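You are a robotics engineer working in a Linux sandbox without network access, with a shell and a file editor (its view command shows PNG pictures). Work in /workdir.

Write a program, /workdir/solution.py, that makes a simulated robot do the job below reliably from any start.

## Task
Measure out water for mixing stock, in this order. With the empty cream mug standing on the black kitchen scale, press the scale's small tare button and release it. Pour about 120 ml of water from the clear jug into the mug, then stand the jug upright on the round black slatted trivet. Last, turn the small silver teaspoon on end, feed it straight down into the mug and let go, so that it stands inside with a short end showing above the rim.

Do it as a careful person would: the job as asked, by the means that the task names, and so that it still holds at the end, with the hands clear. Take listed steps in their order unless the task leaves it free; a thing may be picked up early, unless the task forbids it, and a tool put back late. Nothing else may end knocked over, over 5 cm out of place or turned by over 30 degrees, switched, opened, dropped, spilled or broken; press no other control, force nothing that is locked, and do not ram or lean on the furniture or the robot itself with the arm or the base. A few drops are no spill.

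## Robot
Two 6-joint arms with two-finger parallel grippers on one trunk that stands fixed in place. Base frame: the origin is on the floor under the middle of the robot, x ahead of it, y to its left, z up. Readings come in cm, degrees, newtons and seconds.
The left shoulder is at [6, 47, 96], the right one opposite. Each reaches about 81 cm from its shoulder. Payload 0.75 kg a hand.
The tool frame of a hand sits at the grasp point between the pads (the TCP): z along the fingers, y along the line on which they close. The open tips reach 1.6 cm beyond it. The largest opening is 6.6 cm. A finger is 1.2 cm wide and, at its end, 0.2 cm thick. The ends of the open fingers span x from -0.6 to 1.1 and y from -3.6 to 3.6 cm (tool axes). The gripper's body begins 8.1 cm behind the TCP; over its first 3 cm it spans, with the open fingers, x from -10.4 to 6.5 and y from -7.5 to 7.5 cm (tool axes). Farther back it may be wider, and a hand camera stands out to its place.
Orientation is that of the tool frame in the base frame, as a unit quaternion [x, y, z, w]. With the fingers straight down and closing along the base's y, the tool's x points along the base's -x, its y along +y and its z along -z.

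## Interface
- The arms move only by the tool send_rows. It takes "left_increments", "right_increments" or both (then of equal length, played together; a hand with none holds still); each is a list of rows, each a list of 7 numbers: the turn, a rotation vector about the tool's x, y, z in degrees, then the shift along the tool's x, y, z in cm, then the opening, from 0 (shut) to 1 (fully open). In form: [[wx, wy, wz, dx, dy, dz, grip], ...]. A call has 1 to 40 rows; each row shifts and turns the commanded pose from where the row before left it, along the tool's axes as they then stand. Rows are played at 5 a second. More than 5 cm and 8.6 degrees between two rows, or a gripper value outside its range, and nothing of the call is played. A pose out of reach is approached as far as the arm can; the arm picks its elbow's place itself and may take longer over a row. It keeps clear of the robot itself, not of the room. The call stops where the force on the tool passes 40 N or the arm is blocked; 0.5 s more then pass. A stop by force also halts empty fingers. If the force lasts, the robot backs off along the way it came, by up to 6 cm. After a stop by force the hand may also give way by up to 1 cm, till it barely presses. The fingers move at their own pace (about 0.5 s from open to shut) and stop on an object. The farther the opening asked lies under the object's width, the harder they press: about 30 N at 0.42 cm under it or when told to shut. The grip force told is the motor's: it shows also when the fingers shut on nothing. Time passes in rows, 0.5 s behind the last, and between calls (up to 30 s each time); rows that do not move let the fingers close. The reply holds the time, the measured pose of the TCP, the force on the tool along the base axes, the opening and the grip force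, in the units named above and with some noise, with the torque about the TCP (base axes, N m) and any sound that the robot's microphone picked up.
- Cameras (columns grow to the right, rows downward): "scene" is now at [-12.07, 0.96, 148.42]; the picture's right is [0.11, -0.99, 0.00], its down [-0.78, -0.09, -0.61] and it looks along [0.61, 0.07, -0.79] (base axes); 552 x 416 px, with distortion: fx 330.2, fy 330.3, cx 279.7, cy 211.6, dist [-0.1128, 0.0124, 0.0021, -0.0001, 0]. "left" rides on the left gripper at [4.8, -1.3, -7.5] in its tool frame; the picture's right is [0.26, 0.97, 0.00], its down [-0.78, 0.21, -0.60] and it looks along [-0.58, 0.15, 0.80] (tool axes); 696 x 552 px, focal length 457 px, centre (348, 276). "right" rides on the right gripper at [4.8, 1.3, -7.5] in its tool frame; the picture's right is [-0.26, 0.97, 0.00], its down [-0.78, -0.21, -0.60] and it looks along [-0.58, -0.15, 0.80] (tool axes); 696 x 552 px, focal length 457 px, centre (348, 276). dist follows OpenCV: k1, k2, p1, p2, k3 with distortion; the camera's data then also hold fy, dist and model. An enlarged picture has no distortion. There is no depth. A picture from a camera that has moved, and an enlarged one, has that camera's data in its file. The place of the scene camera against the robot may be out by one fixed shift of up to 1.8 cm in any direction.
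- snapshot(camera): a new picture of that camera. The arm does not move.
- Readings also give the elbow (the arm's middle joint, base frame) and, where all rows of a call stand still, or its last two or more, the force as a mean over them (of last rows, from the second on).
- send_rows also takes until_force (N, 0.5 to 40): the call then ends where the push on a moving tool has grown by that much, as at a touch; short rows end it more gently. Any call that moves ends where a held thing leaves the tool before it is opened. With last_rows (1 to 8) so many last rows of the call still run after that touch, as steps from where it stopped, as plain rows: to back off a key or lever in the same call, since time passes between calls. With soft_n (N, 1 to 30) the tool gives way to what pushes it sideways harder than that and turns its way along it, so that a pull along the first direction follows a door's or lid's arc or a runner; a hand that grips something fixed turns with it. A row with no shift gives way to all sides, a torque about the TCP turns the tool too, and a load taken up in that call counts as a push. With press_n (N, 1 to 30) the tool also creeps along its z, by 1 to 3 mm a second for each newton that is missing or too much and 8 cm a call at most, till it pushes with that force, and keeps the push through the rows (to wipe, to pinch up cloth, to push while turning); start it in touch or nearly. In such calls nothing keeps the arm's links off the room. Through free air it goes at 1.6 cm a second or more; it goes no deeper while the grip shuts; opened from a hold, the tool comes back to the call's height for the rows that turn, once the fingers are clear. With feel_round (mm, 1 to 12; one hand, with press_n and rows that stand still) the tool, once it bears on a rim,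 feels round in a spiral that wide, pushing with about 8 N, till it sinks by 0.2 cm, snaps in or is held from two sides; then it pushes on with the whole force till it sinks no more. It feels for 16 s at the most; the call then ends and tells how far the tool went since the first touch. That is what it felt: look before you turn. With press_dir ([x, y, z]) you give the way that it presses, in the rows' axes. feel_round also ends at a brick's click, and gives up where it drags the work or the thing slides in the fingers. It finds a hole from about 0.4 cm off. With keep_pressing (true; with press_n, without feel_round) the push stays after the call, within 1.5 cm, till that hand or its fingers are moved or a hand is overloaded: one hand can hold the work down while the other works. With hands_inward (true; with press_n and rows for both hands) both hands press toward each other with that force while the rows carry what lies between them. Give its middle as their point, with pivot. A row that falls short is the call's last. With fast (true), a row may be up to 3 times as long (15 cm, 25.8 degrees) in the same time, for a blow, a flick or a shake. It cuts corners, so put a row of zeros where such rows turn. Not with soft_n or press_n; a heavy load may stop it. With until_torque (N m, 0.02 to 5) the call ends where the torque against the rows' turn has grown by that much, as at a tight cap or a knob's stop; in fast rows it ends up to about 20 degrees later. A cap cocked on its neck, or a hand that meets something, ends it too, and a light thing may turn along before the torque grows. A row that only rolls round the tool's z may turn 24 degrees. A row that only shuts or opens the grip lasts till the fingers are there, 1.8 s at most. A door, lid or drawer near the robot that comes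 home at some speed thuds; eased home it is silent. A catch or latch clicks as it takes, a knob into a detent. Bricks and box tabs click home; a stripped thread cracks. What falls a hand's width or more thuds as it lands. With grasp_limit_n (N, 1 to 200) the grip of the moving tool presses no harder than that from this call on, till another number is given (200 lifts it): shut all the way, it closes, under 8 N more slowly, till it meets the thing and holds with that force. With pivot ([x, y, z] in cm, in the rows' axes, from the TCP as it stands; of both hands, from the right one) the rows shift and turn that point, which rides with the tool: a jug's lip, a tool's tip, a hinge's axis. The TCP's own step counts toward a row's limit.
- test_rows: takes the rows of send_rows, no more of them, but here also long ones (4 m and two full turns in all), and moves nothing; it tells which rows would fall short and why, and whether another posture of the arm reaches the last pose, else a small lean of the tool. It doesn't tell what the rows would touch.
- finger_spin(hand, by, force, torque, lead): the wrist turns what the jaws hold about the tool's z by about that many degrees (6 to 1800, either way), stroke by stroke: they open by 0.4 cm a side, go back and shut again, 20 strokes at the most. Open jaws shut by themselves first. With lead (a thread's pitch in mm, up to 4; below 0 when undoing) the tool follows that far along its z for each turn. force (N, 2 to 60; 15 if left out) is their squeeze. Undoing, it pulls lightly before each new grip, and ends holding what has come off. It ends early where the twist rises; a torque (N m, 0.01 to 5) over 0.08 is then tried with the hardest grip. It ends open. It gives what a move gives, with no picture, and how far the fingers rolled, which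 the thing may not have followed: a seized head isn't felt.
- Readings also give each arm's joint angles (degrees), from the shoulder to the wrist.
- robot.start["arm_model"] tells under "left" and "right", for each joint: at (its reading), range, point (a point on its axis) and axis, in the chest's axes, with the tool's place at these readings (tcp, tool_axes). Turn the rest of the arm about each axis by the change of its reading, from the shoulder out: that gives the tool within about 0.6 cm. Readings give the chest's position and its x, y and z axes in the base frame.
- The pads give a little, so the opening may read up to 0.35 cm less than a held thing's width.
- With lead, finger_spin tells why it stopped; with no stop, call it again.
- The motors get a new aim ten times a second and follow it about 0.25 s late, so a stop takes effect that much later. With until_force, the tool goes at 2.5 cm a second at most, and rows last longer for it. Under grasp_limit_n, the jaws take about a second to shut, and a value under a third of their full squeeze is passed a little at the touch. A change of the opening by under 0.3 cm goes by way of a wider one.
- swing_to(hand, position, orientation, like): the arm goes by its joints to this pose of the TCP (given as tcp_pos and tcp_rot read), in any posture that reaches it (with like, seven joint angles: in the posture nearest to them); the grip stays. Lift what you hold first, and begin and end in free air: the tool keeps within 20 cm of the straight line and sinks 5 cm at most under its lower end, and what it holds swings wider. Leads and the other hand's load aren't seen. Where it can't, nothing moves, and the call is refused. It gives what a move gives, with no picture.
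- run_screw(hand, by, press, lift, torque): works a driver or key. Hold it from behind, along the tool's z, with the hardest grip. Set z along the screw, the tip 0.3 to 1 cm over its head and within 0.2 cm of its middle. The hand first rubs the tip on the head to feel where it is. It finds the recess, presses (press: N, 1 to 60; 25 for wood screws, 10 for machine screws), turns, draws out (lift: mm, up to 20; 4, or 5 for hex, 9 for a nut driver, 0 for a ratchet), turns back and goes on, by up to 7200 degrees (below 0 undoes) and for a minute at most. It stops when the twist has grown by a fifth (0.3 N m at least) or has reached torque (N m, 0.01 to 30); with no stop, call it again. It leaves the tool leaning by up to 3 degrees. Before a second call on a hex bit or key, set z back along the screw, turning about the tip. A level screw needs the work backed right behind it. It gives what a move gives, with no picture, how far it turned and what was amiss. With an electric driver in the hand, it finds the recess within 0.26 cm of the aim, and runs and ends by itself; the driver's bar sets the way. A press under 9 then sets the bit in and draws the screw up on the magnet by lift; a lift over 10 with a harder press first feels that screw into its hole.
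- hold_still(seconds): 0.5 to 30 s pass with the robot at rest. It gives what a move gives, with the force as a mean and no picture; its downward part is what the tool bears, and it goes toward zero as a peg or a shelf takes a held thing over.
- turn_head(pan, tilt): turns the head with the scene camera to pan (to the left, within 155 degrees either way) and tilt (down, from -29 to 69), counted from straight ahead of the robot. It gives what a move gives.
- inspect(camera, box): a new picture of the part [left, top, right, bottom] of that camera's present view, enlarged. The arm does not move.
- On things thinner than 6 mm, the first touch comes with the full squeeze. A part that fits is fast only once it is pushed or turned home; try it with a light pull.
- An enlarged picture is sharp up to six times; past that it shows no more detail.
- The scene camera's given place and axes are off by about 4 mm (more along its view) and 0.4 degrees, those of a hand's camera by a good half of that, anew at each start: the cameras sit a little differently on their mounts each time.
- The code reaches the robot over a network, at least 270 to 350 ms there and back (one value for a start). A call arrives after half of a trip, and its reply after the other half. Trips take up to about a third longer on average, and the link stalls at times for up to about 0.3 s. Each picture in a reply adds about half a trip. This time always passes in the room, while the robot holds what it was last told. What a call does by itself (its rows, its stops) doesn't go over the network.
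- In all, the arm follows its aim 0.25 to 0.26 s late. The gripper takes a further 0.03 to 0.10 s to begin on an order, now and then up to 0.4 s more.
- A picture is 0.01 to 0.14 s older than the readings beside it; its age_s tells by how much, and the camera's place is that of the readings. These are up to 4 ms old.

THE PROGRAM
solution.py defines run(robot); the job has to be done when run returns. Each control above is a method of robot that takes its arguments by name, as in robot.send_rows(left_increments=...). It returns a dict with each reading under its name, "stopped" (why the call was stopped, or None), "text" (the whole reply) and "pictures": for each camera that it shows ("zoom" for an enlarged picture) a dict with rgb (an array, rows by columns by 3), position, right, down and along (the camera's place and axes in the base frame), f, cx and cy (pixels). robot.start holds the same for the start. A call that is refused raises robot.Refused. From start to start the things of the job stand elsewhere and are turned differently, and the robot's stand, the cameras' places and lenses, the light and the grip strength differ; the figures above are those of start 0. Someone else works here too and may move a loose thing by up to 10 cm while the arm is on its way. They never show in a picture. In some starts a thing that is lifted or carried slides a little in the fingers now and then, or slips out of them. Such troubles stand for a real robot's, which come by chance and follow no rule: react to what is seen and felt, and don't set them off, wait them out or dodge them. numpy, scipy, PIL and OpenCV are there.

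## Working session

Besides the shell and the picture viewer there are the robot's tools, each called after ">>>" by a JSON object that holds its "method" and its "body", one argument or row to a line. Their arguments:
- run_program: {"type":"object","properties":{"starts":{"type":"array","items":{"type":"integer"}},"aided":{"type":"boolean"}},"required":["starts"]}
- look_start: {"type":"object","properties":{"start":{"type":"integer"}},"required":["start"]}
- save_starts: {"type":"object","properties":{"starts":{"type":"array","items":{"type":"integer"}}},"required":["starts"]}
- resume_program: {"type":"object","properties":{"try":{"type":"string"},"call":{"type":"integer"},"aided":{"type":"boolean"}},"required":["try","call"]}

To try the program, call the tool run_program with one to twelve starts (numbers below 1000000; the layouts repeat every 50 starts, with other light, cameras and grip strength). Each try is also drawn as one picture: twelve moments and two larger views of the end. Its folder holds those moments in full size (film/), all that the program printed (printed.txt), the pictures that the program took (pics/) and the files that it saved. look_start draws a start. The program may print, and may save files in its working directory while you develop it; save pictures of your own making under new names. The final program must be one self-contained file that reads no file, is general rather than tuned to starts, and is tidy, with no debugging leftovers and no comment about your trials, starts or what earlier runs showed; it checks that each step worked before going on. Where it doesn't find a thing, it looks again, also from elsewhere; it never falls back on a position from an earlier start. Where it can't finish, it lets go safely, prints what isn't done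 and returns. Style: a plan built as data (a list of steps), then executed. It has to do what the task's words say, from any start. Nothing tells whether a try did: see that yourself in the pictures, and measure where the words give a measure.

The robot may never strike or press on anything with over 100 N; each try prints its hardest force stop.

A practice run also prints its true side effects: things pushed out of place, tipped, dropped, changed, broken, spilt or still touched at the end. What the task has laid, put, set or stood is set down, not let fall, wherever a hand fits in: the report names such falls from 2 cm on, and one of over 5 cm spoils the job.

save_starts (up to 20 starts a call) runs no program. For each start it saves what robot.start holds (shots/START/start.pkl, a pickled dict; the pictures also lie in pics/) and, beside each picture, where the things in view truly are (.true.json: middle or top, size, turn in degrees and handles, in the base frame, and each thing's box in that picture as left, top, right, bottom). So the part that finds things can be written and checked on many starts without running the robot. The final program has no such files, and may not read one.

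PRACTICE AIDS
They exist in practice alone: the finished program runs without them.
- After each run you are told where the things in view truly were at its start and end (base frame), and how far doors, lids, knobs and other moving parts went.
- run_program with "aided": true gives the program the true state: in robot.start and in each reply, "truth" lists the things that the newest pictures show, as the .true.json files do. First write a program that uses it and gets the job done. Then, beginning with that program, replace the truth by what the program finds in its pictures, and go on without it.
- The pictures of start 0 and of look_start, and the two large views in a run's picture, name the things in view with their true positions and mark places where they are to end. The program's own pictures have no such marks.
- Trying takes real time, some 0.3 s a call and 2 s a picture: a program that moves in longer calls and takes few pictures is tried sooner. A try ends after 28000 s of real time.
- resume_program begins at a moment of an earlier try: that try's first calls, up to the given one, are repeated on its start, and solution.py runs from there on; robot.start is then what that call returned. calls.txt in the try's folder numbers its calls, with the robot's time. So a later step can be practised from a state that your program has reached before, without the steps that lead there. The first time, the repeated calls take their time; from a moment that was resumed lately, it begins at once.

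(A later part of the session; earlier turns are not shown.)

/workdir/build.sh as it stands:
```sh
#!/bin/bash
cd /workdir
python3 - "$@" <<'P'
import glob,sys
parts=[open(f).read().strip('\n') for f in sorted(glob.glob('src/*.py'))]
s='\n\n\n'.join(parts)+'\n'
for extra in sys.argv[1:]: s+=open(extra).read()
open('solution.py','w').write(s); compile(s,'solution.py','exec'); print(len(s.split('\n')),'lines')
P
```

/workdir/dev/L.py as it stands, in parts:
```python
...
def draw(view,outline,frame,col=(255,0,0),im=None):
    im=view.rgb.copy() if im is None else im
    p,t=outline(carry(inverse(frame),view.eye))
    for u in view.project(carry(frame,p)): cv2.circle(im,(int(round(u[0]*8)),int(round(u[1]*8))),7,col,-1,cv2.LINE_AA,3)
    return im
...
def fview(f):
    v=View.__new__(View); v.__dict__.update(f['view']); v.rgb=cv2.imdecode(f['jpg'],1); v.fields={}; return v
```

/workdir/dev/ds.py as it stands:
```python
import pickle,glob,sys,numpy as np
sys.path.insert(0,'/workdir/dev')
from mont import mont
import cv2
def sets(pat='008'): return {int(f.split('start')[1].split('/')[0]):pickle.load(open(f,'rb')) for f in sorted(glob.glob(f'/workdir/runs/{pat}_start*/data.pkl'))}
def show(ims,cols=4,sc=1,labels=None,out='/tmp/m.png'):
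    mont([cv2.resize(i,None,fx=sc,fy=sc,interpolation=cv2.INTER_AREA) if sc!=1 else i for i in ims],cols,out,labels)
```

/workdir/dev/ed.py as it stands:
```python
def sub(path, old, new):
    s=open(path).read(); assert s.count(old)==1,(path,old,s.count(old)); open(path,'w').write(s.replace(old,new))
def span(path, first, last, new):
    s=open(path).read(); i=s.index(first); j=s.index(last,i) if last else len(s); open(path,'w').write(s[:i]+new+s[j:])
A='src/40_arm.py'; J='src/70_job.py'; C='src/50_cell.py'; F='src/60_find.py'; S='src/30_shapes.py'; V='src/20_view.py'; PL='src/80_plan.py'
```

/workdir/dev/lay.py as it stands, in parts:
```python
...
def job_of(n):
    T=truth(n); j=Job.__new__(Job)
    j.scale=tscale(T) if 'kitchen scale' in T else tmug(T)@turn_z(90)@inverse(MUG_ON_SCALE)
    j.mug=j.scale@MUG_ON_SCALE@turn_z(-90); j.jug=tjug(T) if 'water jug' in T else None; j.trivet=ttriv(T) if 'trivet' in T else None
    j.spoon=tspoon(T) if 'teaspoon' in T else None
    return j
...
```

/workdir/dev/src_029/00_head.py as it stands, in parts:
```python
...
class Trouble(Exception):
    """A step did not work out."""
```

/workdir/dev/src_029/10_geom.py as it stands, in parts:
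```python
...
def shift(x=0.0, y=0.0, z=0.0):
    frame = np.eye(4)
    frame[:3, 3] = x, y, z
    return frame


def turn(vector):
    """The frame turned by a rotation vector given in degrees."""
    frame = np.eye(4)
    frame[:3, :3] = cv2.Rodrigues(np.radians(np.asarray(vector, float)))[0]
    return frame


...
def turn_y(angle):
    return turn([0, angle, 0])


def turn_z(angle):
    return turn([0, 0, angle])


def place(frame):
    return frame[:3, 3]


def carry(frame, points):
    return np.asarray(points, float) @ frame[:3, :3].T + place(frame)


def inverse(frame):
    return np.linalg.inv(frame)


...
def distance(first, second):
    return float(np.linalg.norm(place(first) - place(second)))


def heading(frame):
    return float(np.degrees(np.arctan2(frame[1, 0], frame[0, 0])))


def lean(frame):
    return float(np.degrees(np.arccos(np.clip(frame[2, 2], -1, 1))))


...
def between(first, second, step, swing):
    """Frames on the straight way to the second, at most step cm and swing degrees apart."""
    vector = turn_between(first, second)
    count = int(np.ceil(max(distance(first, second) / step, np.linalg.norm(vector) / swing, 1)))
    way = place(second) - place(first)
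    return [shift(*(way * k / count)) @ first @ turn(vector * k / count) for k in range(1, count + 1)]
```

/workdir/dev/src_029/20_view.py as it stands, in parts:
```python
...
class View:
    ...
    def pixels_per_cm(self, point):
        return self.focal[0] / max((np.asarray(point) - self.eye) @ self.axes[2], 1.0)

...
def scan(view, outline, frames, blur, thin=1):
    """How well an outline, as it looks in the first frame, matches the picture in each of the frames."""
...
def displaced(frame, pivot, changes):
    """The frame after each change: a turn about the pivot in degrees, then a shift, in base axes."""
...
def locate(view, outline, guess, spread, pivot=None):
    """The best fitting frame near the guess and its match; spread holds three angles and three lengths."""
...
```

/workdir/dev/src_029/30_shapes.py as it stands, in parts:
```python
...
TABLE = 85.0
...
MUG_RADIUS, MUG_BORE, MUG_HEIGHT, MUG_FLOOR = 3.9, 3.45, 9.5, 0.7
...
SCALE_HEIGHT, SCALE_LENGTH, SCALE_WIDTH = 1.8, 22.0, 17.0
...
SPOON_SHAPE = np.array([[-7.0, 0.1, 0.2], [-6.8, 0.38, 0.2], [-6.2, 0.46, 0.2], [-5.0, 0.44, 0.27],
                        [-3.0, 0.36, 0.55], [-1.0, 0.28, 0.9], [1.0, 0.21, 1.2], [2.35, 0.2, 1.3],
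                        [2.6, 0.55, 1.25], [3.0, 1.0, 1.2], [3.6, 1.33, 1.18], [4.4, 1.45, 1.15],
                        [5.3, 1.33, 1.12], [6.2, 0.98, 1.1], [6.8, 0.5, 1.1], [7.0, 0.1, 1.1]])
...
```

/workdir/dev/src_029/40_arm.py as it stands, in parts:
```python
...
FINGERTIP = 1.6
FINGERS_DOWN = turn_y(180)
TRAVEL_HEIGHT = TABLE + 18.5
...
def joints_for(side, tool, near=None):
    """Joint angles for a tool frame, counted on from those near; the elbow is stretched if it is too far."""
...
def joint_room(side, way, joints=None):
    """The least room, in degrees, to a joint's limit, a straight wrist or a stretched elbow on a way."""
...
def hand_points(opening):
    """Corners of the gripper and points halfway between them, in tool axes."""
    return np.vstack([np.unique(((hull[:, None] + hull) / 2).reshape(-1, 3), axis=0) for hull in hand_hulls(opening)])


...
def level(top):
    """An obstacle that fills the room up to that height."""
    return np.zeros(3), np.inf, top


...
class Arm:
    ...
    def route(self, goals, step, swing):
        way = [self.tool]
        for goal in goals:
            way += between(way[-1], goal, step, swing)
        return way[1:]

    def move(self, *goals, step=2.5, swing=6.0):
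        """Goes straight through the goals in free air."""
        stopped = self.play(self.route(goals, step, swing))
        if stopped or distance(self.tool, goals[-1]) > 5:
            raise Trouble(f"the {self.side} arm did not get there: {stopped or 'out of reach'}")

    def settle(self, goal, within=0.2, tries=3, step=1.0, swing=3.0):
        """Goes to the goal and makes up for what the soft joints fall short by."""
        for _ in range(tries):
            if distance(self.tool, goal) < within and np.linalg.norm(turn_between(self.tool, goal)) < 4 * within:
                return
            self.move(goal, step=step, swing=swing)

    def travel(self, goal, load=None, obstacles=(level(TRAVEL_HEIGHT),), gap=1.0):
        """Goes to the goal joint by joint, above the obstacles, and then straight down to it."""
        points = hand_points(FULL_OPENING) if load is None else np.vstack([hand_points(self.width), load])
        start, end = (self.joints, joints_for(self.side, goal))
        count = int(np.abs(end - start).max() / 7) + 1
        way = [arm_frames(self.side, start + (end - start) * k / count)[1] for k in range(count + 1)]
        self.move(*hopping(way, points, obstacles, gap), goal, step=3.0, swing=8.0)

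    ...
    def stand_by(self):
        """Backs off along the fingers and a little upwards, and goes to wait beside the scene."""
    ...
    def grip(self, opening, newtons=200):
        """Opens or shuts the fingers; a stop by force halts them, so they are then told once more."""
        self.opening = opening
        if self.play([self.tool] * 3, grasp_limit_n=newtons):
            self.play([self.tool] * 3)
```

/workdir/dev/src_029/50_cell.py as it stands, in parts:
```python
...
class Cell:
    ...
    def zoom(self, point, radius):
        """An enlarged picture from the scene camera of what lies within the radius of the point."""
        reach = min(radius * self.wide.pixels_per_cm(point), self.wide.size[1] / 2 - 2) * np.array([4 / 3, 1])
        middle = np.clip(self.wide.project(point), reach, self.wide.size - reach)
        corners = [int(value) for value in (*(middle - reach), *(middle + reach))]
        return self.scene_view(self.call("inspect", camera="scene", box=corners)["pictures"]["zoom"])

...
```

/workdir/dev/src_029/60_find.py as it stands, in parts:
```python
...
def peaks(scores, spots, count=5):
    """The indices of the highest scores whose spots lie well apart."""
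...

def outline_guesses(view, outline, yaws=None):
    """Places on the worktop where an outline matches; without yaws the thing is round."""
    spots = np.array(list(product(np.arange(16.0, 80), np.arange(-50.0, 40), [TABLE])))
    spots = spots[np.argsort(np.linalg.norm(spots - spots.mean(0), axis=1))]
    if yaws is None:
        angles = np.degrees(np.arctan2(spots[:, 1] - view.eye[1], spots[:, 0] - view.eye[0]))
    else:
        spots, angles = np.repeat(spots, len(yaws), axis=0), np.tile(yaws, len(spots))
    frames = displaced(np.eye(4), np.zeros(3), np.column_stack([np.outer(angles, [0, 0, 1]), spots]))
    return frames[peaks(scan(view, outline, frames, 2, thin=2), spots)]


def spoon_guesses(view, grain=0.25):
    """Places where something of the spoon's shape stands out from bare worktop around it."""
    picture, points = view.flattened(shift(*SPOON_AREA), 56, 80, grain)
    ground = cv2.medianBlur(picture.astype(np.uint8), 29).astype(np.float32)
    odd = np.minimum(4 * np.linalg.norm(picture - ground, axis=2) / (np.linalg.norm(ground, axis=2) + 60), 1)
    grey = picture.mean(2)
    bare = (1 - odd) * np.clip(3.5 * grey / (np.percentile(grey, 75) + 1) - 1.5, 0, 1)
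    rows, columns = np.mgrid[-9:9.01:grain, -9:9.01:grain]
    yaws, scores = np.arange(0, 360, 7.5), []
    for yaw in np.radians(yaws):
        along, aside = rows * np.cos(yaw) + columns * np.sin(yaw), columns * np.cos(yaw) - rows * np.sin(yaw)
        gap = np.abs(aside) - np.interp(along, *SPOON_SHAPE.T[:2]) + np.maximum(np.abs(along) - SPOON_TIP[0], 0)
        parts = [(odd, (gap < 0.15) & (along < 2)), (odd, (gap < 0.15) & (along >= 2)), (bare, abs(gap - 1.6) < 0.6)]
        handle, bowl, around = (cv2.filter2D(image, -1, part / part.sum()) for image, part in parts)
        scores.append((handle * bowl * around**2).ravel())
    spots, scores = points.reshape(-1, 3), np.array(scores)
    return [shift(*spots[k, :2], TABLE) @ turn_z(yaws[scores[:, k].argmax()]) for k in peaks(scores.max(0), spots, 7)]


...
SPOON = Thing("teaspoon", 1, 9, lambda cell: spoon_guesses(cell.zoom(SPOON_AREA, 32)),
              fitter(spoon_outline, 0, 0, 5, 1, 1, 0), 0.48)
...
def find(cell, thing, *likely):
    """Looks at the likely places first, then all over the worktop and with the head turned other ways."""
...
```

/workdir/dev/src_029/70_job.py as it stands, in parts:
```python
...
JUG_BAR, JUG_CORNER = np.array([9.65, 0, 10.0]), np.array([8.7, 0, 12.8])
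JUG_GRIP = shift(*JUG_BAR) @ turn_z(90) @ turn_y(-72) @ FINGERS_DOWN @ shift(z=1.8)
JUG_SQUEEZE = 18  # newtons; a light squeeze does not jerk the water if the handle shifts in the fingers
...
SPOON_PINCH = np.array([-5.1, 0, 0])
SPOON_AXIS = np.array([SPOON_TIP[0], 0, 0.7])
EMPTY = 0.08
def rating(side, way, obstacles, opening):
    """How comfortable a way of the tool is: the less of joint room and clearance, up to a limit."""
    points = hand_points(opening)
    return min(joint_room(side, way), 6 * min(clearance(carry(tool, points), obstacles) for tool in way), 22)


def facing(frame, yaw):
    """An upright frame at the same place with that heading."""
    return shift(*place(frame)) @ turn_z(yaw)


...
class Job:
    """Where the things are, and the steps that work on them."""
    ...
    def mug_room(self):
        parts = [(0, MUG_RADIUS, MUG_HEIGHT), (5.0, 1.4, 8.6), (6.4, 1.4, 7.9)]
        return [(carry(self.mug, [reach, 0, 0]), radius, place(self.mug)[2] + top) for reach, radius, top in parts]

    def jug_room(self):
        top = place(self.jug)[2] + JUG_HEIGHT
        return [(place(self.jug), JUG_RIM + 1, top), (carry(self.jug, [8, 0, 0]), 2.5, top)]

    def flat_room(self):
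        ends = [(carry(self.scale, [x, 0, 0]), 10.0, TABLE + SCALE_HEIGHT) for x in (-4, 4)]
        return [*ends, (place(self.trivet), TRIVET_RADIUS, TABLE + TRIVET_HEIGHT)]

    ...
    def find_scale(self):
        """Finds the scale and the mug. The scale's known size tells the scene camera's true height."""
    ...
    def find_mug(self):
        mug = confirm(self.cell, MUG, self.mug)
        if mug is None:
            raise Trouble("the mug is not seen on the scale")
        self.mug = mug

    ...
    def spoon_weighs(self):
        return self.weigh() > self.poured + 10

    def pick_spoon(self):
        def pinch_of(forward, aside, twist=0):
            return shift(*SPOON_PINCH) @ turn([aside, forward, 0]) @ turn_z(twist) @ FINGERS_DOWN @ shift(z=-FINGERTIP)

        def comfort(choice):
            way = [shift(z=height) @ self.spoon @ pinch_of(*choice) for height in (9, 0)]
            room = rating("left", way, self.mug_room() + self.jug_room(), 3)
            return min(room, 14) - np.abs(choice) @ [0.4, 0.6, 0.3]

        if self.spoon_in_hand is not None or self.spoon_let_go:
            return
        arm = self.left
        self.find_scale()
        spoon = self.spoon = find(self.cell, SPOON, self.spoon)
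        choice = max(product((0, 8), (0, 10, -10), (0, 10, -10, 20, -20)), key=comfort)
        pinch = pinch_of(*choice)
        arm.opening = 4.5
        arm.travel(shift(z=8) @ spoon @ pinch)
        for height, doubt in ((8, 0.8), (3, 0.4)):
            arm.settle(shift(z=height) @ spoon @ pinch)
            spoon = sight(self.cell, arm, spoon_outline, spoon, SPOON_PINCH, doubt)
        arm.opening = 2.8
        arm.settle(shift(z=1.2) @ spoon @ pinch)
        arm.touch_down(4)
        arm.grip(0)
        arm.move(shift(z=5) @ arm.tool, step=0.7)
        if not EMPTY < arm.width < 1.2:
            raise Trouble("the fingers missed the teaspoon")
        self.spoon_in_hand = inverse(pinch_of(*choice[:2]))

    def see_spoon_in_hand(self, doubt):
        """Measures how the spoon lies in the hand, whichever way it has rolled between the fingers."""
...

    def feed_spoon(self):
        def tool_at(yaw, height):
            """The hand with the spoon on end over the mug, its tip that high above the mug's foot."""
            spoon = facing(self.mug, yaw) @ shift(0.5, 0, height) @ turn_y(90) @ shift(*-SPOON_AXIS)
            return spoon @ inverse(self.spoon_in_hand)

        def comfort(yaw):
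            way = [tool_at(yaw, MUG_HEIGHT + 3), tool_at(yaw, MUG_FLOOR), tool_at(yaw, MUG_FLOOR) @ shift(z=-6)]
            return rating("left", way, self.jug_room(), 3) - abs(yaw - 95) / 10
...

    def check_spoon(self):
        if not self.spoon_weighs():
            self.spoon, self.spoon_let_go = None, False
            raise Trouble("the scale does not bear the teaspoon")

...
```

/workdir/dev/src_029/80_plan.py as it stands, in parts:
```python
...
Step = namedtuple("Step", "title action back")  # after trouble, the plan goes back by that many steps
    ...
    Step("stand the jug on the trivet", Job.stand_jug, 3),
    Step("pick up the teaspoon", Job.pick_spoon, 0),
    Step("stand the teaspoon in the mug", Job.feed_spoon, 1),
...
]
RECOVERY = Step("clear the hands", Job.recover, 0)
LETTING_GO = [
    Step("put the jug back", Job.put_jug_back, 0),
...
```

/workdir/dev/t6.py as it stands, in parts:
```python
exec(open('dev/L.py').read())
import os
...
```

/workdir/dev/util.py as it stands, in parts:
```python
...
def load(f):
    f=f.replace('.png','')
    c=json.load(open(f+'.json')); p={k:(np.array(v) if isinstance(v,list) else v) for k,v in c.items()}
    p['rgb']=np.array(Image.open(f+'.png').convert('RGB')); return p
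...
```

View /tmp/m.png

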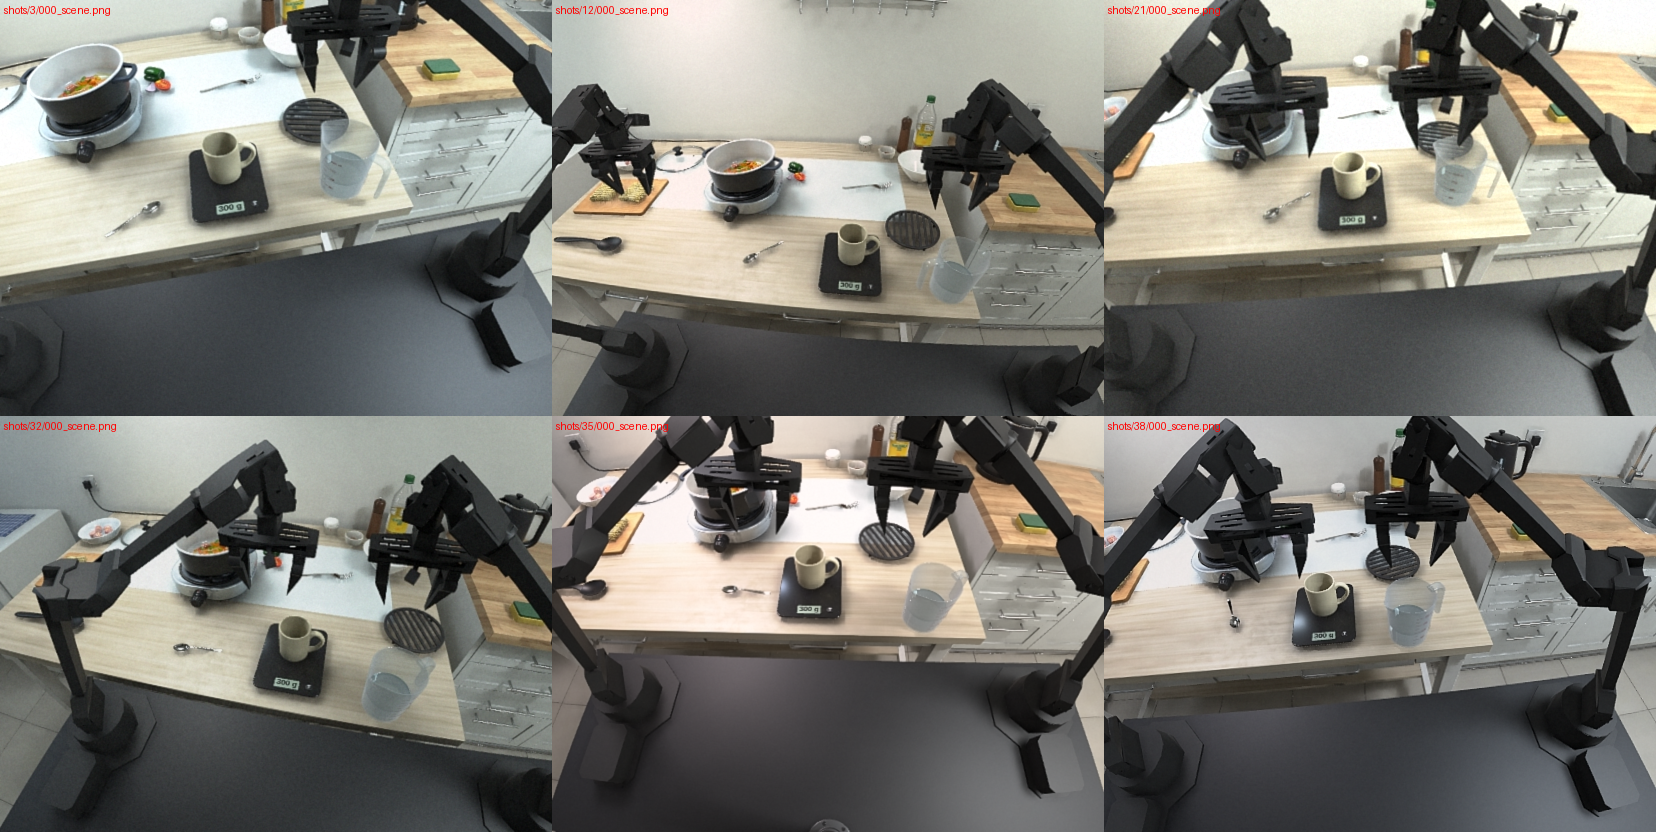

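```bash
cd /workdir && diff -r src dev/src_028; cp -r src dev/src_029; ls runs | tail -15; ls runs/024_start32 | head -30; ls runs/024_start32/pics | tail; tail -30 runs/024_start32/log.txt | cut -c1-200
```

```text
diff -r src/40_arm.py dev/src_028/40_arm.py
164,165c164,165
<     def travel(self, goal, load=None, obstacles=(level(TRAVEL_HEIGHT),), gap=1.0):
<         """Goes to the goal joint by joint, above the obstacles, and then straight down to it."""
---
>     def travel(self, goal, load=None):
>         """Goes to the goal joint by joint, high above the worktop, and then straight down to it."""
170c170
<         self.move(*hopping(way, points, obstacles, gap), goal, step=3.0, swing=8.0)
---
>         self.move(*hopping(way, points, [level(TRAVEL_HEIGHT)], 1.0), goal, step=3.0, swing=8.0)
024_start20
024_start25
024_start31
024_start32
024_start33
024_start34
024_start35
024_start36
024_start37
024_start39
025_start25
026_start25
027_start25
028_start36
029_start35
calls.txt
film
film.png
fit000_panel.jpg
fit001_mug.jpg
fit002_jug.jpg
fit003_trivet.jpg
fit004_panel.jpg
fit005_panel.jpg
fit006_panel.jpg
fit007_mug.jpg
fit008_jug.jpg
fit009_jug.jpg
fit010_jug.jpg
fit011_jug.jpg
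fit012_jug.jpg
fit013_jug.jpg
fit014_jug.jpg
fit015_jug.jpg
fit016_panel.jpg
fit017_mug.jpg
fit018_mug.jpg
fit019_jug.jpg
fit020_jug.jpg
fit021_mug.jpg
fit022_jug.jpg
fit023_jug.jpg
fit024_mug.jpg
fit025_jug.jpg
fit026_jug.jpg
345_zoom.json
345_zoom.png
346_zoom.json
346_zoom.png
347_zoom.json
347_zoom.png
348_zoom.json
348_zoom.png
349_zoom.json
349_zoom.png
[288 334.7] fit#136 spoon m=0.15 at [47.4 14.1 85. ] yaw 166 lean 0 moved [ 1.3 -0.3  0. ] [0.  0.  0.6] ctr [47.4 14.1 85.7] | teaspoon:[26.8, 11.3, 87.4] yaw 11.0 tilt 13 z [86.3, 88.5]
[289 334.7] fit#137 spoon m=0.26 at [62.1 27.4 85. ] yaw -178 lean 0 moved [0.4 0.3 0. ] [0.  0.  9.3] ctr [62.1 27.4 85.7] | teaspoon:[26.8, 11.3, 87.4] yaw 11.0 tilt 13 z [86.3, 88.5]
[290 334.7] fit#138 spoon m=0.09 at [40.9 -2.2 85. ] yaw 51 lean 0 moved [ 0.1 -0.8  0. ] [0.  0.  5.9] ctr [40.9 -2.2 85.7] | teaspoon:[26.8, 11.3, 87.4] yaw 11.0 tilt 13 z [86.3, 88.5]
[290 334.7] TROUBLE the teaspoon was not found
[290 334.7] === pick up the teaspoon
[291 334.7] fit#139 panel m=0.70 at [33.8  8.  85. ] yaw 0 lean 0 moved [ 0. -0. -0.] [ 0.  0. -0.]  | kitchen scale:[34.0, 8.1, 85.9] yaw -90.0 tilt 0 z [85.0, 86.8]
[292 334.7] fit#140 mug m=0.51 at [35.6  8.  86.8] yaw 0 lean 0 moved [-0.  0.  0.] [0. 0. 0.]  | mug:[35.8, 6.3, 91.5] yaw -90.0 tilt 0 z [86.8, 96.3]
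[293 334.7] fit#141 spoon m=0.14 at [32.1 34.6 85. ] yaw 99 lean 0 moved [0.1 0.3 0. ] [ 0.   0.  -0.8] ctr [32.1 34.6 85.7] | teaspoon:[26.8, 11.3, 87.4] yaw 11.0 tilt 13 z [86.3, 88.5]
[297 345.1] fit#142 spoon m=0.17 at [49.2  7.3 85. ] yaw -118 lean 0 moved [2.6 1.9 0. ] [0.  0.  1.6] ctr [49.2  7.3 85.7] | teaspoon:[26.8, 11.3, 87.4] yaw 11.0 tilt 13 z [86.3, 88.5]
[298 345.1] fit#143 spoon m=0.30 at [56.7 48.6 85. ] yaw -109 lean 0 moved [ 4.6 -1.   0. ] [ 0.  0. -4.] ctr [56.7 48.6 85.7] | teaspoon:[26.8, 11.3, 87.4] yaw 11.0 tilt 13 z [86.3, 88.5]
[299 345.1] fit#144 spoon m=0.18 at [47.  44.1 85. ] yaw -109 lean 0 moved [-2.4  0.   0. ] [ 0.   0.  11.2] ctr [47.  44.1 85.7] | teaspoon:[26.8, 11.3, 87.4] yaw 11.0 tilt 13 z [86.3, 88.5]
[300 345.1] fit#145 spoon m=0.16 at [47.6 13.5 85. ] yaw 159 lean 0 moved [ 1.2 -0.4  0. ] [0.  0.  1.2] ctr [47.6 13.5 85.7] | teaspoon:[26.8, 11.3, 87.4] yaw 11.0 tilt 13 z [86.3, 88.5]
[301 345.1] fit#146 spoon m=0.27 at [64.4 27.3 85. ] yaw -178 lean 0 moved [0.  0.4 0. ] [0.  0.  1.9] ctr [64.4 27.3 85.7] | teaspoon:[26.8, 11.3, 87.4] yaw 11.0 tilt 13 z [86.3, 88.5]
[302 345.1] fit#147 spoon m=0.24 at [38.7 16.7 85. ] yaw -6 lean 0 moved [-0.7  1.1  0. ] [0.  0.  1.8] ctr [38.7 16.7 85.7] | teaspoon:[26.8, 11.3, 87.4] yaw 11.0 tilt 13 z [86.3, 88.5]
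[303 345.1] fit#148 spoon m=0.03 at [42.6 -1.6 85. ] yaw 43 lean 0 moved [ 1.5 -0.2  0. ] [ 0.   0.  -1.5] ctr [42.6 -1.6 85.7] | teaspoon:[26.8, 11.3, 87.4] yaw 11.0 tilt 13 z [86.3, 88.5]
[307 353.5] fit#149 spoon m=0.19 at [49.3  6.9 85. ] yaw -117 lean 0 moved [2.7 2.  0. ] [0.  0.  2.8] ctr [49.3  6.9 85.7] | teaspoon:[26.8, 11.3, 87.4] yaw 11.0 tilt 13 z [86.3, 88.5]
[308 353.5] fit#150 spoon m=0.25 at [51.2 46.1 85. ] yaw -118 lean 0 moved [-0.9 -3.3  0. ] [  0.    0.  -13.2] ctr [51.2 46.1 85.7] | teaspoon:[26.8, 11.3, 87.4] yaw 11.0 tilt 13 z [86.3, 88.5]
[309 353.5] fit#151 spoon m=0.17 at [47.2 44.4 85. ] yaw -110 lean 0 moved [-2.4  0.   0. ] [ 0.   0.  10.2] ctr [47.2 44.4 85.7] | teaspoon:[26.8, 11.3, 87.4] yaw 11.0 tilt 13 z [86.3, 88.5]
[310 353.5] fit#152 spoon m=0.15 at [47.8 12.8 85. ] yaw 152 lean 0 moved [ 0.7 -0.3  0. ] [0.  0.  1.8] ctr [47.8 12.8 85.7] | teaspoon:[26.8, 11.3, 87.4] yaw 11.0 tilt 13 z [86.3, 88.5]
[311 353.5] fit#153 spoon m=0.20 at [38.5 16.5 85. ] yaw -7 lean 0 moved [-0.6  1.1  0. ] [0.  0.  0.3] ctr [38.5 16.5 85.7] | teaspoon:[26.8, 11.3, 87.4] yaw 11.0 tilt 13 z [86.3, 88.5]
[312 353.5] fit#154 spoon m=0.13 at [41.6 -2.4 85. ] yaw 55 lean 0 moved [ 0.5 -1.   0. ] [ 0.   0.  10.1] ctr [41.6 -2.4 85.7] | teaspoon:[26.8, 11.3, 87.4] yaw 11.0 tilt 13 z [86.3, 88.5]
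[313 353.5] fit#155 spoon m=0.29 at [63.4 27.8 85. ] yaw -175 lean 0 moved [0.3 0.9 0. ] [0.  0.  5.5] ctr [63.4 27.8 85.7] | teaspoon:[26.8, 11.3, 87.4] yaw 11.0 tilt 13 z [86.3, 88.5]
[317 361.7] fit#156 spoon m=0.08 at [46.5  4.6 85. ] yaw 63 lean 0 moved [ 0.3 -0.2  0. ] [0.  0.  3.4] ctr [46.5  4.6 85.7] | teaspoon:[26.8, 11.3, 87.4] yaw 11.0 tilt 13 z [86.3, 88.5]
[318 361.7] fit#157 spoon m=0.35 at [56.7 48.9 85. ] yaw -109 lean 0 moved [ 4.6 -1.2  0. ] [ 0.   0.  -3.9] ctr [56.7 48.9 85.7] | teaspoon:[26.8, 11.3, 87.4] yaw 11.0 tilt 13 z [86.3, 88.5]
[319 361.7] fit#158 spoon m=0.27 at [37.5 16.8 85. ] yaw -6 lean 0 moved [-1.1  0.9  0. ] [0.  0.  1.8] ctr [37.5 16.8 85.7] | teaspoon:[26.8, 11.3, 87.4] yaw 11.0 tilt 13 z [86.3, 88.5]
[320 361.7] fit#159 spoon m=0.14 at [47.5 14.1 85. ] yaw 166 lean 0 moved [ 1.1 -0.3  0. ] [0.  0.  0.7] ctr [47.5 14.1 85.7] | teaspoon:[26.8, 11.3, 87.4] yaw 11.0 tilt 13 z [86.3, 88.5]
[321 361.7] fit#160 spoon m=0.29 at [50.8 45.9 85. ] yaw -119 lean 0 moved [0.9 0.5 0. ] [0.  0.  0.9] ctr [50.8 45.9 85.7] | teaspoon:[26.8, 11.3, 87.4] yaw 11.0 tilt 13 z [86.3, 88.5]
[322 361.7] fit#161 spoon m=0.28 at [62.8 27.4 85. ] yaw -178 lean 0 moved [0.4 0.2 0. ] [0.  0.  2.3] ctr [62.8 27.4 85.7] | teaspoon:[26.8, 11.3, 87.4] yaw 11.0 tilt 13 z [86.3, 88.5]
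[323 361.7] fit#162 spoon m=0.08 at [41.  -2.2 85. ] yaw 51 lean 0 moved [ 0.1 -1.   0. ] [0.  0.  6.3] ctr [41.  -2.2 85.7] | teaspoon:[26.8, 11.3, 87.4] yaw 11.0 tilt 13 z [86.3, 88.5]
[323 361.7] TROUBLE the teaspoon was not found
```

```bash
cd /workdir && cat > /tmp/t9.py <<'E'
exec(open('dev/L.py').read())
def guesses(view,scale,blur,grain=0.5,dy=6):
    spots=carry(scale,list(product(np.arange(-13,13.1,grain),np.arange(-11,11.1,grain),[SCALE_HEIGHT])))
    yaws=np.arange(0,360,dy)
    spots,angles=np.repeat(spots,len(yaws),axis=0),np.tile(yaws,len(spots))
    frames=displaced(np.eye(4),np.zeros(3),np.column_stack([np.outer(angles,[0,0,1]),spots]))
    sc=scan(view,spoon_outline,frames,blur,thin=2); k=peaks(sc,spots)
    return frames[k],sc[k]
for run_,idx in (('024_start32',-1),('024_start33',-1),('024_start36',-1),('024_start20',-1),('024_start39',-1)):
    fits=pickle.load(open(f'runs/{run_}/fits.pkl','rb'))
    f=[f for f in fits if f['nm']=='panel'][idx]; v=fview(f); scale=facing(f['frame'],heading(f['frame']))
    print(run_,place(scale),v.pixels_per_cm(place(scale)),f['T']['teaspoon']['centre'],f['T']['teaspoon']['yaw'])
    for blur in (4,):
        t=time.time(); G,sc=guesses(v,scale,blur); print('blur',blur,round(time.time()-t,1),'s')
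        im=v.rgb.copy()
        for g,s in zip(G,sc):
            fr,m=locate(v,spoon_outline,g,(0,0,5,1,1,0))
            fr2,m2=locate(v,spoon_outline,g,(3,6,5,1,1,0.6))
            print('  ',place(g),round(heading(g)),round(s,2),'->',place(fr),round(heading(fr)),round(m,2),'|',place(fr2),round(lean(fr2)),round(m2,2))
            if m>0.4: draw(v,spoon_outline,fr,im=im)
        cv2.imwrite(f'/tmp/s_{run_}.png',im[...,::-1])
E
python3 /tmp/t9.py
```

```text
024_start32 [33.85  7.98 84.98] 14.657062730945439 [26.8, 11.3, 87.4] 11.0
blur 4 2.2 s
   [21.34  9.92 86.78] -162 0.81 -> [21.36  9.89 86.78] -162 0.51 | [21.36  9.89 86.78] 0 0.51
   [26.83 11.44 86.78] 12 0.64 -> [26.75 11.25 86.78] 12 0.51 | [26.84 11.26 86.67] 1 0.51
   [24.31 16.43 86.78] -174 0.56 -> [24.17 16.3  86.78] -175 0.42 | [24.2  16.31 86.75] 0 0.42
   [21.87  2.92 86.78] -96 0.54 -> [21.84  2.99 86.78] -93 0.35 | [21.83  2.98 86.74] 2 0.36
   [44.4  -2.98 86.78] -96 0.51 -> [44.37 -2.9  86.78] -95 0.26 | [44.37 -2.93 86.76] 1 0.27
024_start33 [30.04  2.56 85.05] 15.276187973177718 [35.3, 29.9, 85.7] 61.0
blur 4 2.5 s
   [17.54  2.56 86.85] -96 0.7 -> [17.48  2.44 86.85] -96 0.42 | [17.48  2.4  86.86] 2 0.45
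   [17.54 -3.44 86.85] -96 0.6 -> [17.5  -3.16 86.85] -95 0.41 | [17.51 -3.18 86.84] 0 0.41
   [17.54  8.06 86.85] 96 0.6 -> [17.48  7.6  86.85] 95 0.44 | [17.5   7.59 86.82] 0 0.44
   [43.04 13.06 86.85] -96 0.58 -> [44.12 12.71 86.85] -100 0.38 | [43.84 12.78 87.14] 2 0.39
   [42.04  8.06 86.85] -90 0.55 -> [44.24  8.95 86.85] -90 0.22 | [43.56  8.38 87.38] 2 0.27
024_start36 [38.67  4.2  84.98] 15.233951856754961 [30.8, 21.4, 85.7] 116.0
blur 4 2.0 s
   [25.67  4.69 86.78] -102 0.7 -> [25.19  4.78 86.78] -99 0.37 | [25.23  4.8  86.68] 1 0.38
   [25.67 -0.31 86.78] -96 0.58 -> [24.89 -0.35 86.78] -95 0.45 | [24.99 -0.32 86.63] 0 0.45
   [48.66 15.2  86.78] -102 0.58 -> [49.06 15.78 86.78] -99 0.31 | [48.9  15.74 86.93] 1 0.31
   [26.67  9.69 86.78] 84 0.56 -> [25.18  9.5  86.78] 91 0.25 | [25.67  9.05 86.46] 2 0.29
   [49.18 -6.8  86.78] -102 0.54 -> [49.38 -6.72 86.78] -101 0.22 | [49.01 -6.85 86.68] 4 0.26
024_start20 [38.7  14.53 84.98] 15.065384325713717 [28.5, 43.6, 85.7] 45.0
blur 4 2.0 s
   [25.7  13.55 86.78] 96 0.67 -> [25.4  13.45 86.78] 97 0.36 | [25.43 13.47 86.73] 1 0.36
   [25.71 18.55 86.78] 102 0.58 -> [24.52 18.12 86.78] 98 0.3 | [24.69 18.18 86.52] 1 0.3
   [48.68  3.51 86.78] -102 0.58 -> [48.81  3.47 86.78] -99 0.32 | [48.78  3.46 86.81] 2 0.32
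   [25.69  8.05 86.78] -96 0.55 -> [24.9   8.4  86.78] -94 0.36 | [25.    8.3  86.64] 1 0.36
   [40.21 22.53 86.78] -6 0.52 -> [40.45 22.61 86.78] -7 0.34 | [40.34 22.59 86.85] 1 0.35
024_start39 [33.9  14.33 85.  ] 15.006499824846253 [37.9, 46.8, 85.8] -137.0
blur 4 2.2 s
   [20.91 13.69 86.8 ] -96 0.67 -> [20.93 13.5  86.8 ] -96 0.4 | [20.94 13.5  86.8 ] 1 0.4
   [20.96  8.69 86.8 ] -96 0.53 -> [20.41  8.68 86.8 ] -93 0.38 | [20.45  8.68 86.7 ] 1 0.38
   [21.85 18.7  86.8 ] 96 0.53 -> [20.91 18.05 86.8 ] 97 0.33 | [21.05 18.1  86.58] 2 0.33
   [38.79 25.38 86.8 ] -96 0.52 -> [38.97 26.35 86.8 ] -98 0.26 | [38.84 26.29 86.91] 1 0.26
   [34.5   4.83 86.8 ] -174 0.51 -> [34.32  4.83 86.8 ] -174 0.23 | [34.32  5.46 86.78] 1 0.28
```

```bash
cd /workdir && cat > /tmp/e1.py <<'E'
exec(open('dev/ed.py').read())
# shared helper for upright frames
span(F,'def outline_guesses','def spoon_guesses','''def best_places(view, outline, spots, yaws, blur):
    """The upright frames, each at a spot and with its yaw, at which an outline matches best."""
    frames = displaced(np.eye(4), np.zeros(3), np.column_stack([np.outer(yaws, [0, 0, 1]), spots]))
    return frames[peaks(scan(view, outline, frames, blur, thin=2), spots)]


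def outline_guesses(view, outline, yaws=None):
    """Places on the worktop where an outline matches; without yaws the thing is round."""
    spots = np.array(list(product(np.arange(16.0, 80), np.arange(-50.0, 40), [TABLE])))
    spots = spots[np.argsort(np.linalg.norm(spots - spots.mean(0), axis=1))]
    if yaws is None:
        towards = spots - view.eye
        return best_places(view, outline, spots, np.degrees(np.arctan2(towards[:, 1], towards[:, 0])), 2)
    return best_places(view, outline, np.repeat(spots, len(yaws), axis=0), np.tile(yaws, len(spots)), 2)


def fallen_spoon_guesses(view, scale):
    """Places on the scale's top where the spoon's outline matches."""
    spots = carry(scale, list(product(np.arange(-10, 10.1, 0.5), np.arange(-12, 12.1, 0.5), [SCALE_HEIGHT])))
    yaws = np.arange(0, 360, 6)
    return best_places(view, spoon_outline, np.repeat(spots, len(yaws), axis=0), np.tile(yaws, len(spots)), 3)


''')
sub(J,"@ FINGERS_DOWN @ shift(z=1.8)","@ FINGERS_DOWN @ shift(z=1.2)")
sub(J,'''    def pick_spoon(self):
''','''    def find_spoon(self):
        """Finds the spoon. One that has left the fingers may also lie on the scale or stand in the mug."""
        if self.spoon_in_hand is not None or self.spoon_let_go:
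            return
        self.find_scale()
        lost = self.spoon is not None
        fallen = fallen_spoon_guesses(self.cell.zoom(place(self.scale), 20), self.scale) if lost else []
        try:
            self.spoon = find(self.cell, SPOON, self.spoon, *fallen)
        except Trouble:
            self.spoon_let_go = lost and self.spoon_weighs()
            if not self.spoon_let_go:
                raise

    def pick_spoon(self):
''')
sub(J,'''        arm = self.left
        self.find_scale()
        spoon = self.spoon = find(self.cell, SPOON, self.spoon)
''','''        arm, spoon = self.left, self.spoon
''')
span(J,'    def feed_spoon(self):','    def check_spoon','''    def spoon_on_end(self, height):
        """The hand with the spoon on end over the mug, its tip that high above the mug's foot."""
        spoon = facing(self.mug, 95) @ shift(0.5, 0, height) @ turn_y(90) @ shift(*-SPOON_AXIS)
        return spoon @ inverse(self.spoon_in_hand)

    def carry_spoon(self, goal):
        """Carries the spoon low over the worktop, but clear of the scale, the mug and what stands behind them."""
        behind = carry(self.scale, [113, 0, 0]), 100, TRAVEL_HEIGHT - 3
        room = [*self.mug_room(), *self.flat_room(), level(TABLE), behind]
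        self.left.travel(goal, carry(self.spoon_in_hand, SPOON_SHAPE), room, 4.0)
        if self.left.width < EMPTY:
            raise Trouble("the teaspoon has left the hand")

    def turn_spoon(self):
        if not self.spoon_let_go:
            self.carry_spoon(shift(-2, 21) @ self.spoon_on_end(3))

    def feed_spoon(self):
        def lower_to(height):
            arm.move(self.spoon_on_end(height), step=0.7)
            return self.spoon_weighs()

        if self.spoon_let_go:
            return
        arm = self.left
        over = self.spoon_on_end(MUG_HEIGHT + 4.5)
        arm.move(shift(-1, 12) @ over, over, step=2.0)
        for doubt in (1.0, 0.5, 0.5, 0.5):
            arm.settle(self.spoon_on_end(MUG_HEIGHT + 3))
            self.find_mug()
            self.see_spoon_in_hand(doubt)
            if distance(arm.tool, self.spoon_on_end(MUG_HEIGHT + 3)) < 0.6:
                break
        if any(lower_to(MUG_HEIGHT - depth) for depth in (0, 1.5, 4)):
            raise Trouble("the teaspoon meets the mug's rim")
        if not any(lower_to(MUG_FLOOR + height) for height in np.arange(1.6, -3.7, -0.4)):
            raise Trouble("the teaspoon does not reach the bottom of the mug")
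        arm.grip(3.0)
        self.spoon_in_hand, self.spoon_let_go = None, True
        arm.move(shift(z=3) @ arm.tool, step=1.0)
        arm.stand_by()

''')
span(PL,'    Step("pick up the teaspoon"',']\nRECOVERY','''    Step("find the teaspoon", Job.find_spoon, 0),
    Step("pick up the teaspoon", Job.pick_spoon, 1),
    Step("turn the teaspoon on end", Job.turn_spoon, 2),
    Step("stand the teaspoon in the mug", Job.feed_spoon, 3),
    Step("confirm that the teaspoon is in the mug", Job.check_spoon, 4),
''')
E
python3 /tmp/e1.py && grep -n "def recover" -A32 src/70_job.py
```

```text
435:    def recover(self):
436-        """Takes the empty hands out of the way, and a held jug back over the place that it came from."""
437-        if self.right.width < EMPTY:
438-            self.jug_in_hand = None
439-        if self.left.width < EMPTY:
440-            self.spoon_in_hand = None
441-        self.clear_hands()
442-        if self.jug_in_hand is not None:
443-            self.bring_jug(shift(z=3) @ self.jug)
444-            self.see_jug_in_hand()
445-            self.trivet = find(self.cell, TRIVET, self.trivet)
446-
447-    def put_jug_back(self):
448-        if self.jug_in_hand is not None:
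449-            self.bring_jug(shift(z=3) @ self.jug)
450-            self.set_jug_down(self.jug)
451-
452-    def put_spoon_back(self):
453-        if self.spoon_in_hand is not None:
454-            tool = self.spoon @ inverse(self.spoon_in_hand)
455-            self.left.travel(shift(z=2) @ tool, carry(self.spoon_in_hand, SPOON_SHAPE))
456-            self.left.touch_down(4)
457-            self.spoon_in_hand = None
```

```bash
cd /workdir && cat > /tmp/e2.py <<'E'
exec(open('dev/ed.py').read())
sub(J,'''            tool = self.spoon @ inverse(self.spoon_in_hand)
            self.left.travel(shift(z=2) @ tool, carry(self.spoon_in_hand, SPOON_SHAPE))
''','''            self.carry_spoon(shift(z=2) @ self.spoon @ inverse(self.spoon_in_hand))
''')
E
python3 /tmp/e2.py; cat > dev/t7.py <<'E'
__name__='x'
exec(open('dev/lay.py').read())
for n in range(40):
    j=job_of(n)
    if j.spoon is None or j.trivet is None: continue
    pinch=shift(*SPOON_PINCH)@FINGERS_DOWN@shift(z=-FINGERTIP); j.spoon_in_hand=inh=inverse(pinch); j.spoon_let_go=False
    t0=shift(z=3.5)@j.spoon@pinch; log=[]
    class Fake(Arm):
        def __init__(s): s.side='left'
        joints=joints_for('left',t0); width=0.8; tool=t0
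        def move(s,*goals,**k): log.extend(s.route(goals,k['step'],k['swing']))
    j.left=Fake(); j.turn_spoon()
    over=j.spoon_on_end(14); w2=between(log[-1],shift(-1,12)@over,2,6)+between(shift(-1,12)@over,over,2,6)
    load=carry(inh,SPOON_SHAPE)
    C=np.array([place(w@inh) for w in log]); low=np.array([carry(w,load)[:,2].min() for w in log])-85
    hl=min(carry(w,hand_points(0.8))[:,2].min() for w in log[3:])-85
    print(n,len(log),'room',round(joint_room('left',log)),round(joint_room('left',w2)),'xrel',(C[:,0].min()-j.scale[0,3]).round(),(C[:,0].max()-j.scale[0,3]).round(),'yrel',(C[:,1].min()-j.scale[1,3]).round(),'hand',hl.round(),'low',low[::3].round().astype(int))
E
python3 dev/t7.py
```

```text
0 32 room 31 33 xrel -7.0 -0.0 yrel 21.0 hand 4.0 low [4 4 4 4 4 4 4 4 4 4 5]
1 28 room 37 38 xrel -12.0 -0.0 yrel 18.0 hand 4.0 low [4 4 4 4 4 4 4 4 4 5]
2 67 room -4 39 xrel -5.0 1.0 yrel 14.0 hand 4.0 low [6 7 5 4 4 4 4 4 4 4 4 5 6 7 8 7 6 5 4 4 4 4 5]
3 32 room 44 39 xrel -8.0 -0.0 yrel 20.0 hand 4.0 low [4 4 4 4 4 4 4 4 4 4 5]
4 21 room 42 34 xrel -16.0 -0.0 yrel 19.0 hand 6.0 low [4 4 4 4 4 4 4]
5 24 room 0 35 xrel -6.0 1.0 yrel 16.0 hand 4.0 low [ 6 10  7  4  4  4  4  4]
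6 28 room 32 33 xrel -10.0 -0.0 yrel 16.0 hand 5.0 low [4 4 4 4 4 4 4 4 4 5]
7 47 room 36 38 xrel -0.0 3.0 yrel 19.0 hand 4.0 low [7 9 7 5 4 4 4 5 5 4 4 4 4 4 4 5]
8 28 room 36 38 xrel -9.0 -0.0 yrel 17.0 hand 5.0 low [5 4 4 4 4 4 4 4 4 5]
9 28 room 35 37 xrel -14.0 -0.0 yrel 19.0 hand 5.0 low [4 4 4 4 4 4 4 4 4 5]
10 62 room 12 37 xrel -1.0 4.0 yrel 20.0 hand 4.0 low [ 6 11 10  8  6  4  4  4  4  4  5  6  8  7  6  6  5  4  4  4  5]
11 22 room 32 39 xrel -13.0 -0.0 yrel 19.0 hand 5.0 low [4 4 4 4 4 4 4 5]
12 22 room 6 37 xrel -7.0 2.0 yrel 20.0 hand 4.0 low [7 7 4 4 4 4 4 5]
13 22 room 43 38 xrel -10.0 -0.0 yrel 19.0 hand 6.0 low [4 4 4 4 4 4 4 5]
14 23 room -2 38 xrel -13.0 -0.0 yrel 20.0 hand 4.0 low [4 4 5 4 4 4 4 5]
15 34 room 30 31 xrel -6.0 -0.0 yrel 21.0 hand 4.0 low [4 4 4 4 4 4 4 4 4 4 4 5]
16 32 room 44 39 xrel -8.0 -0.0 yrel 20.0 hand 4.0 low [4 4 4 4 4 4 4 4 4 4 5]
17 21 room 35 36 xrel -8.0 -0.0 yrel 20.0 hand 6.0 low [4 4 4 4 4 4 4]
18 49 room 14 42 xrel -0.0 9.0 yrel 15.0 hand 6.0 low [ 6 14 19 17 15 13 13 13 15 16 15 12 10  8  6  4  5]
19 25 room 8 36 xrel -7.0 2.0 yrel 20.0 hand 4.0 low [6 9 6 4 4 4 4 4 5]
20 26 room 26 27 xrel -13.0 -0.0 yrel 19.0 hand 5.0 low [4 4 4 4 4 4 4 4 5]
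21 20 room 11 35 xrel -7.0 -0.0 yrel 17.0 hand 4.0 low [6 5 4 4 4 4 5]
22 68 room 3 42 xrel -0.0 7.0 yrel 17.0 hand 6.0 low [ 7 16 17 15 13 11 11 11 10  9  8  7  6  8  8  8  7  6  5  4  4  4  5]
23 52 room 36 37 xrel -0.0 4.0 yrel 20.0 hand 4.0 low [ 6 10 10  9  7  5  4  4  5  6  5  5  4  4  4  4  4  5]
24 21 room 35 37 xrel -10.0 -0.0 yrel 20.0 hand 6.0 low [4 4 4 4 4 4 5]
25 32 room 43 42 xrel -6.0 1.0 yrel 19.0 hand 4.0 low [4 4 4 4 4 4 4 4 4 4 5]
26 21 room 31 38 xrel -5.0 4.0 yrel 20.0 hand 5.0 low [6 4 4 4 4 4 4]
27 22 room 14 33 xrel -11.0 -0.0 yrel 21.0 hand 4.0 low [4 4 4 4 4 4 4 5]
28 54 room 38 38 xrel -6.0 -0.0 yrel 21.0 hand 4.0 low [4 4 4 4 4 4 4 4 5 6 7 6 5 4 4 4 4 4]
29 23 room 16 40 xrel -11.0 -0.0 yrel 18.0 hand 4.0 low [6 5 4 4 4 4 4 5]
30 24 room 1 34 xrel -5.0 2.0 yrel 17.0 hand 6.0 low [ 6 11 10  6  4  4  4  4]
31 48 room 44 36 xrel -1.0 -0.0 yrel 21.0 hand 4.0 low [4 4 4 4 4 4 4 5 6 6 5 4 4 4 4 4]
32 22 room 34 36 xrel -9.0 -0.0 yrel 20.0 hand 5.0 low [4 4 4 4 4 4 4 5]
33 19 room 32 33 xrel -7.0 5.0 yrel 20.0 hand 6.0 low [4 4 4 4 4 4 5]
34 50 room 38 39 xrel -7.0 -0.0 yrel 15.0 hand 4.0 low [4 4 4 4 4 4 4 5 6 6 5 4 4 4 4 4 5]
35 23 room 37 38 xrel -8.0 -0.0 yrel 18.0 hand 5.0 low [6 4 4 4 4 4 4 5]
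36 23 room 12 41 xrel -12.0 -0.0 yrel 17.0 hand 4.0 low [6 4 4 4 4 4 4 5]
37 30 room 43 37 xrel -7.0 -0.0 yrel 20.0 hand 4.0 low [4 4 4 4 4 4 4 4 4 4]
38 60 room 27 35 xrel -0.0 4.0 yrel 20.0 hand 4.0 low [ 6 10 10 10  9  7  6  4  4  5  6  7  6  6  5  4  4  4  4  4]
39 46 room 27 28 xrel -1.0 -0.0 yrel 20.0 hand 4.0 low [4 4 4 4 4 4 4 4 4 4 4 4 4 4 4 5]
```

```bash
cd /workdir && python3 - <<'E'
s=open('dev/t7.py').read()
s=s.replace("    pinch=shift(*SPOON_PINCH)@FINGERS_DOWN@shift(z=-FINGERTIP); j.spoon_in_hand=inh=inverse(pinch); j.spoon_let_go=False\n",
'''    def pinch_of(forward, aside, twist=0): return shift(*SPOON_PINCH) @ turn([aside, forward, 0]) @ turn_z(twist) @ FINGERS_DOWN @ shift(z=-FINGERTIP)
    def comfort(choice):
        way = [shift(z=height) @ j.spoon @ pinch_of(*choice) for height in (9, 0)]
        return min(rating("left", way, j.mug_room() + j.jug_room(), 3), 14) - np.abs(choice) @ [0.4, 0.6, 0.3]
    choice = max(product((0, 8), (0, 10, -10), (0, 10, -10, 20, -20)), key=comfort)
    pinch=pinch_of(*choice); j.spoon_in_hand=inh=inverse(pinch_of(*choice[:2])); j.spoon_let_go=False
''')
s=s.replace("    print(n,len(log)","    rr=[joint_room('left',[w]) for w in log]; k=int(np.argmin(rr))\n    if min(rr)<12: print(n,choice,k,joints_for('left',log[k]).round(),len(log)")
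open('dev/t7.py','w').write(s)
E
python3 dev/t7.py
```

```text
10 (0, 0, 0) 0 [-21.   9. 106.  -0.  66. 163.] 62 room 12 37 xrel -1.0 4.0 yrel 20.0 hand 4.0 low [ 6 11 10  8  6  4  4  4  4  4  5  6  8  7  6  6  5  4  4  4  5]
36 (0, 0, 0) 0 [ -48.   14.   99.    0.   67. -163.] 23 room 12 41 xrel -12.0 -0.0 yrel 17.0 hand 4.0 low [6 4 4 4 4 4 4 5]
```

```bash
cd /workdir && ./build.sh dev/tail.py && awk 'length>120' src/*.py; python3 -m pyflakes solution.py 2>/dev/null | head
```

```text
1348 lines
```

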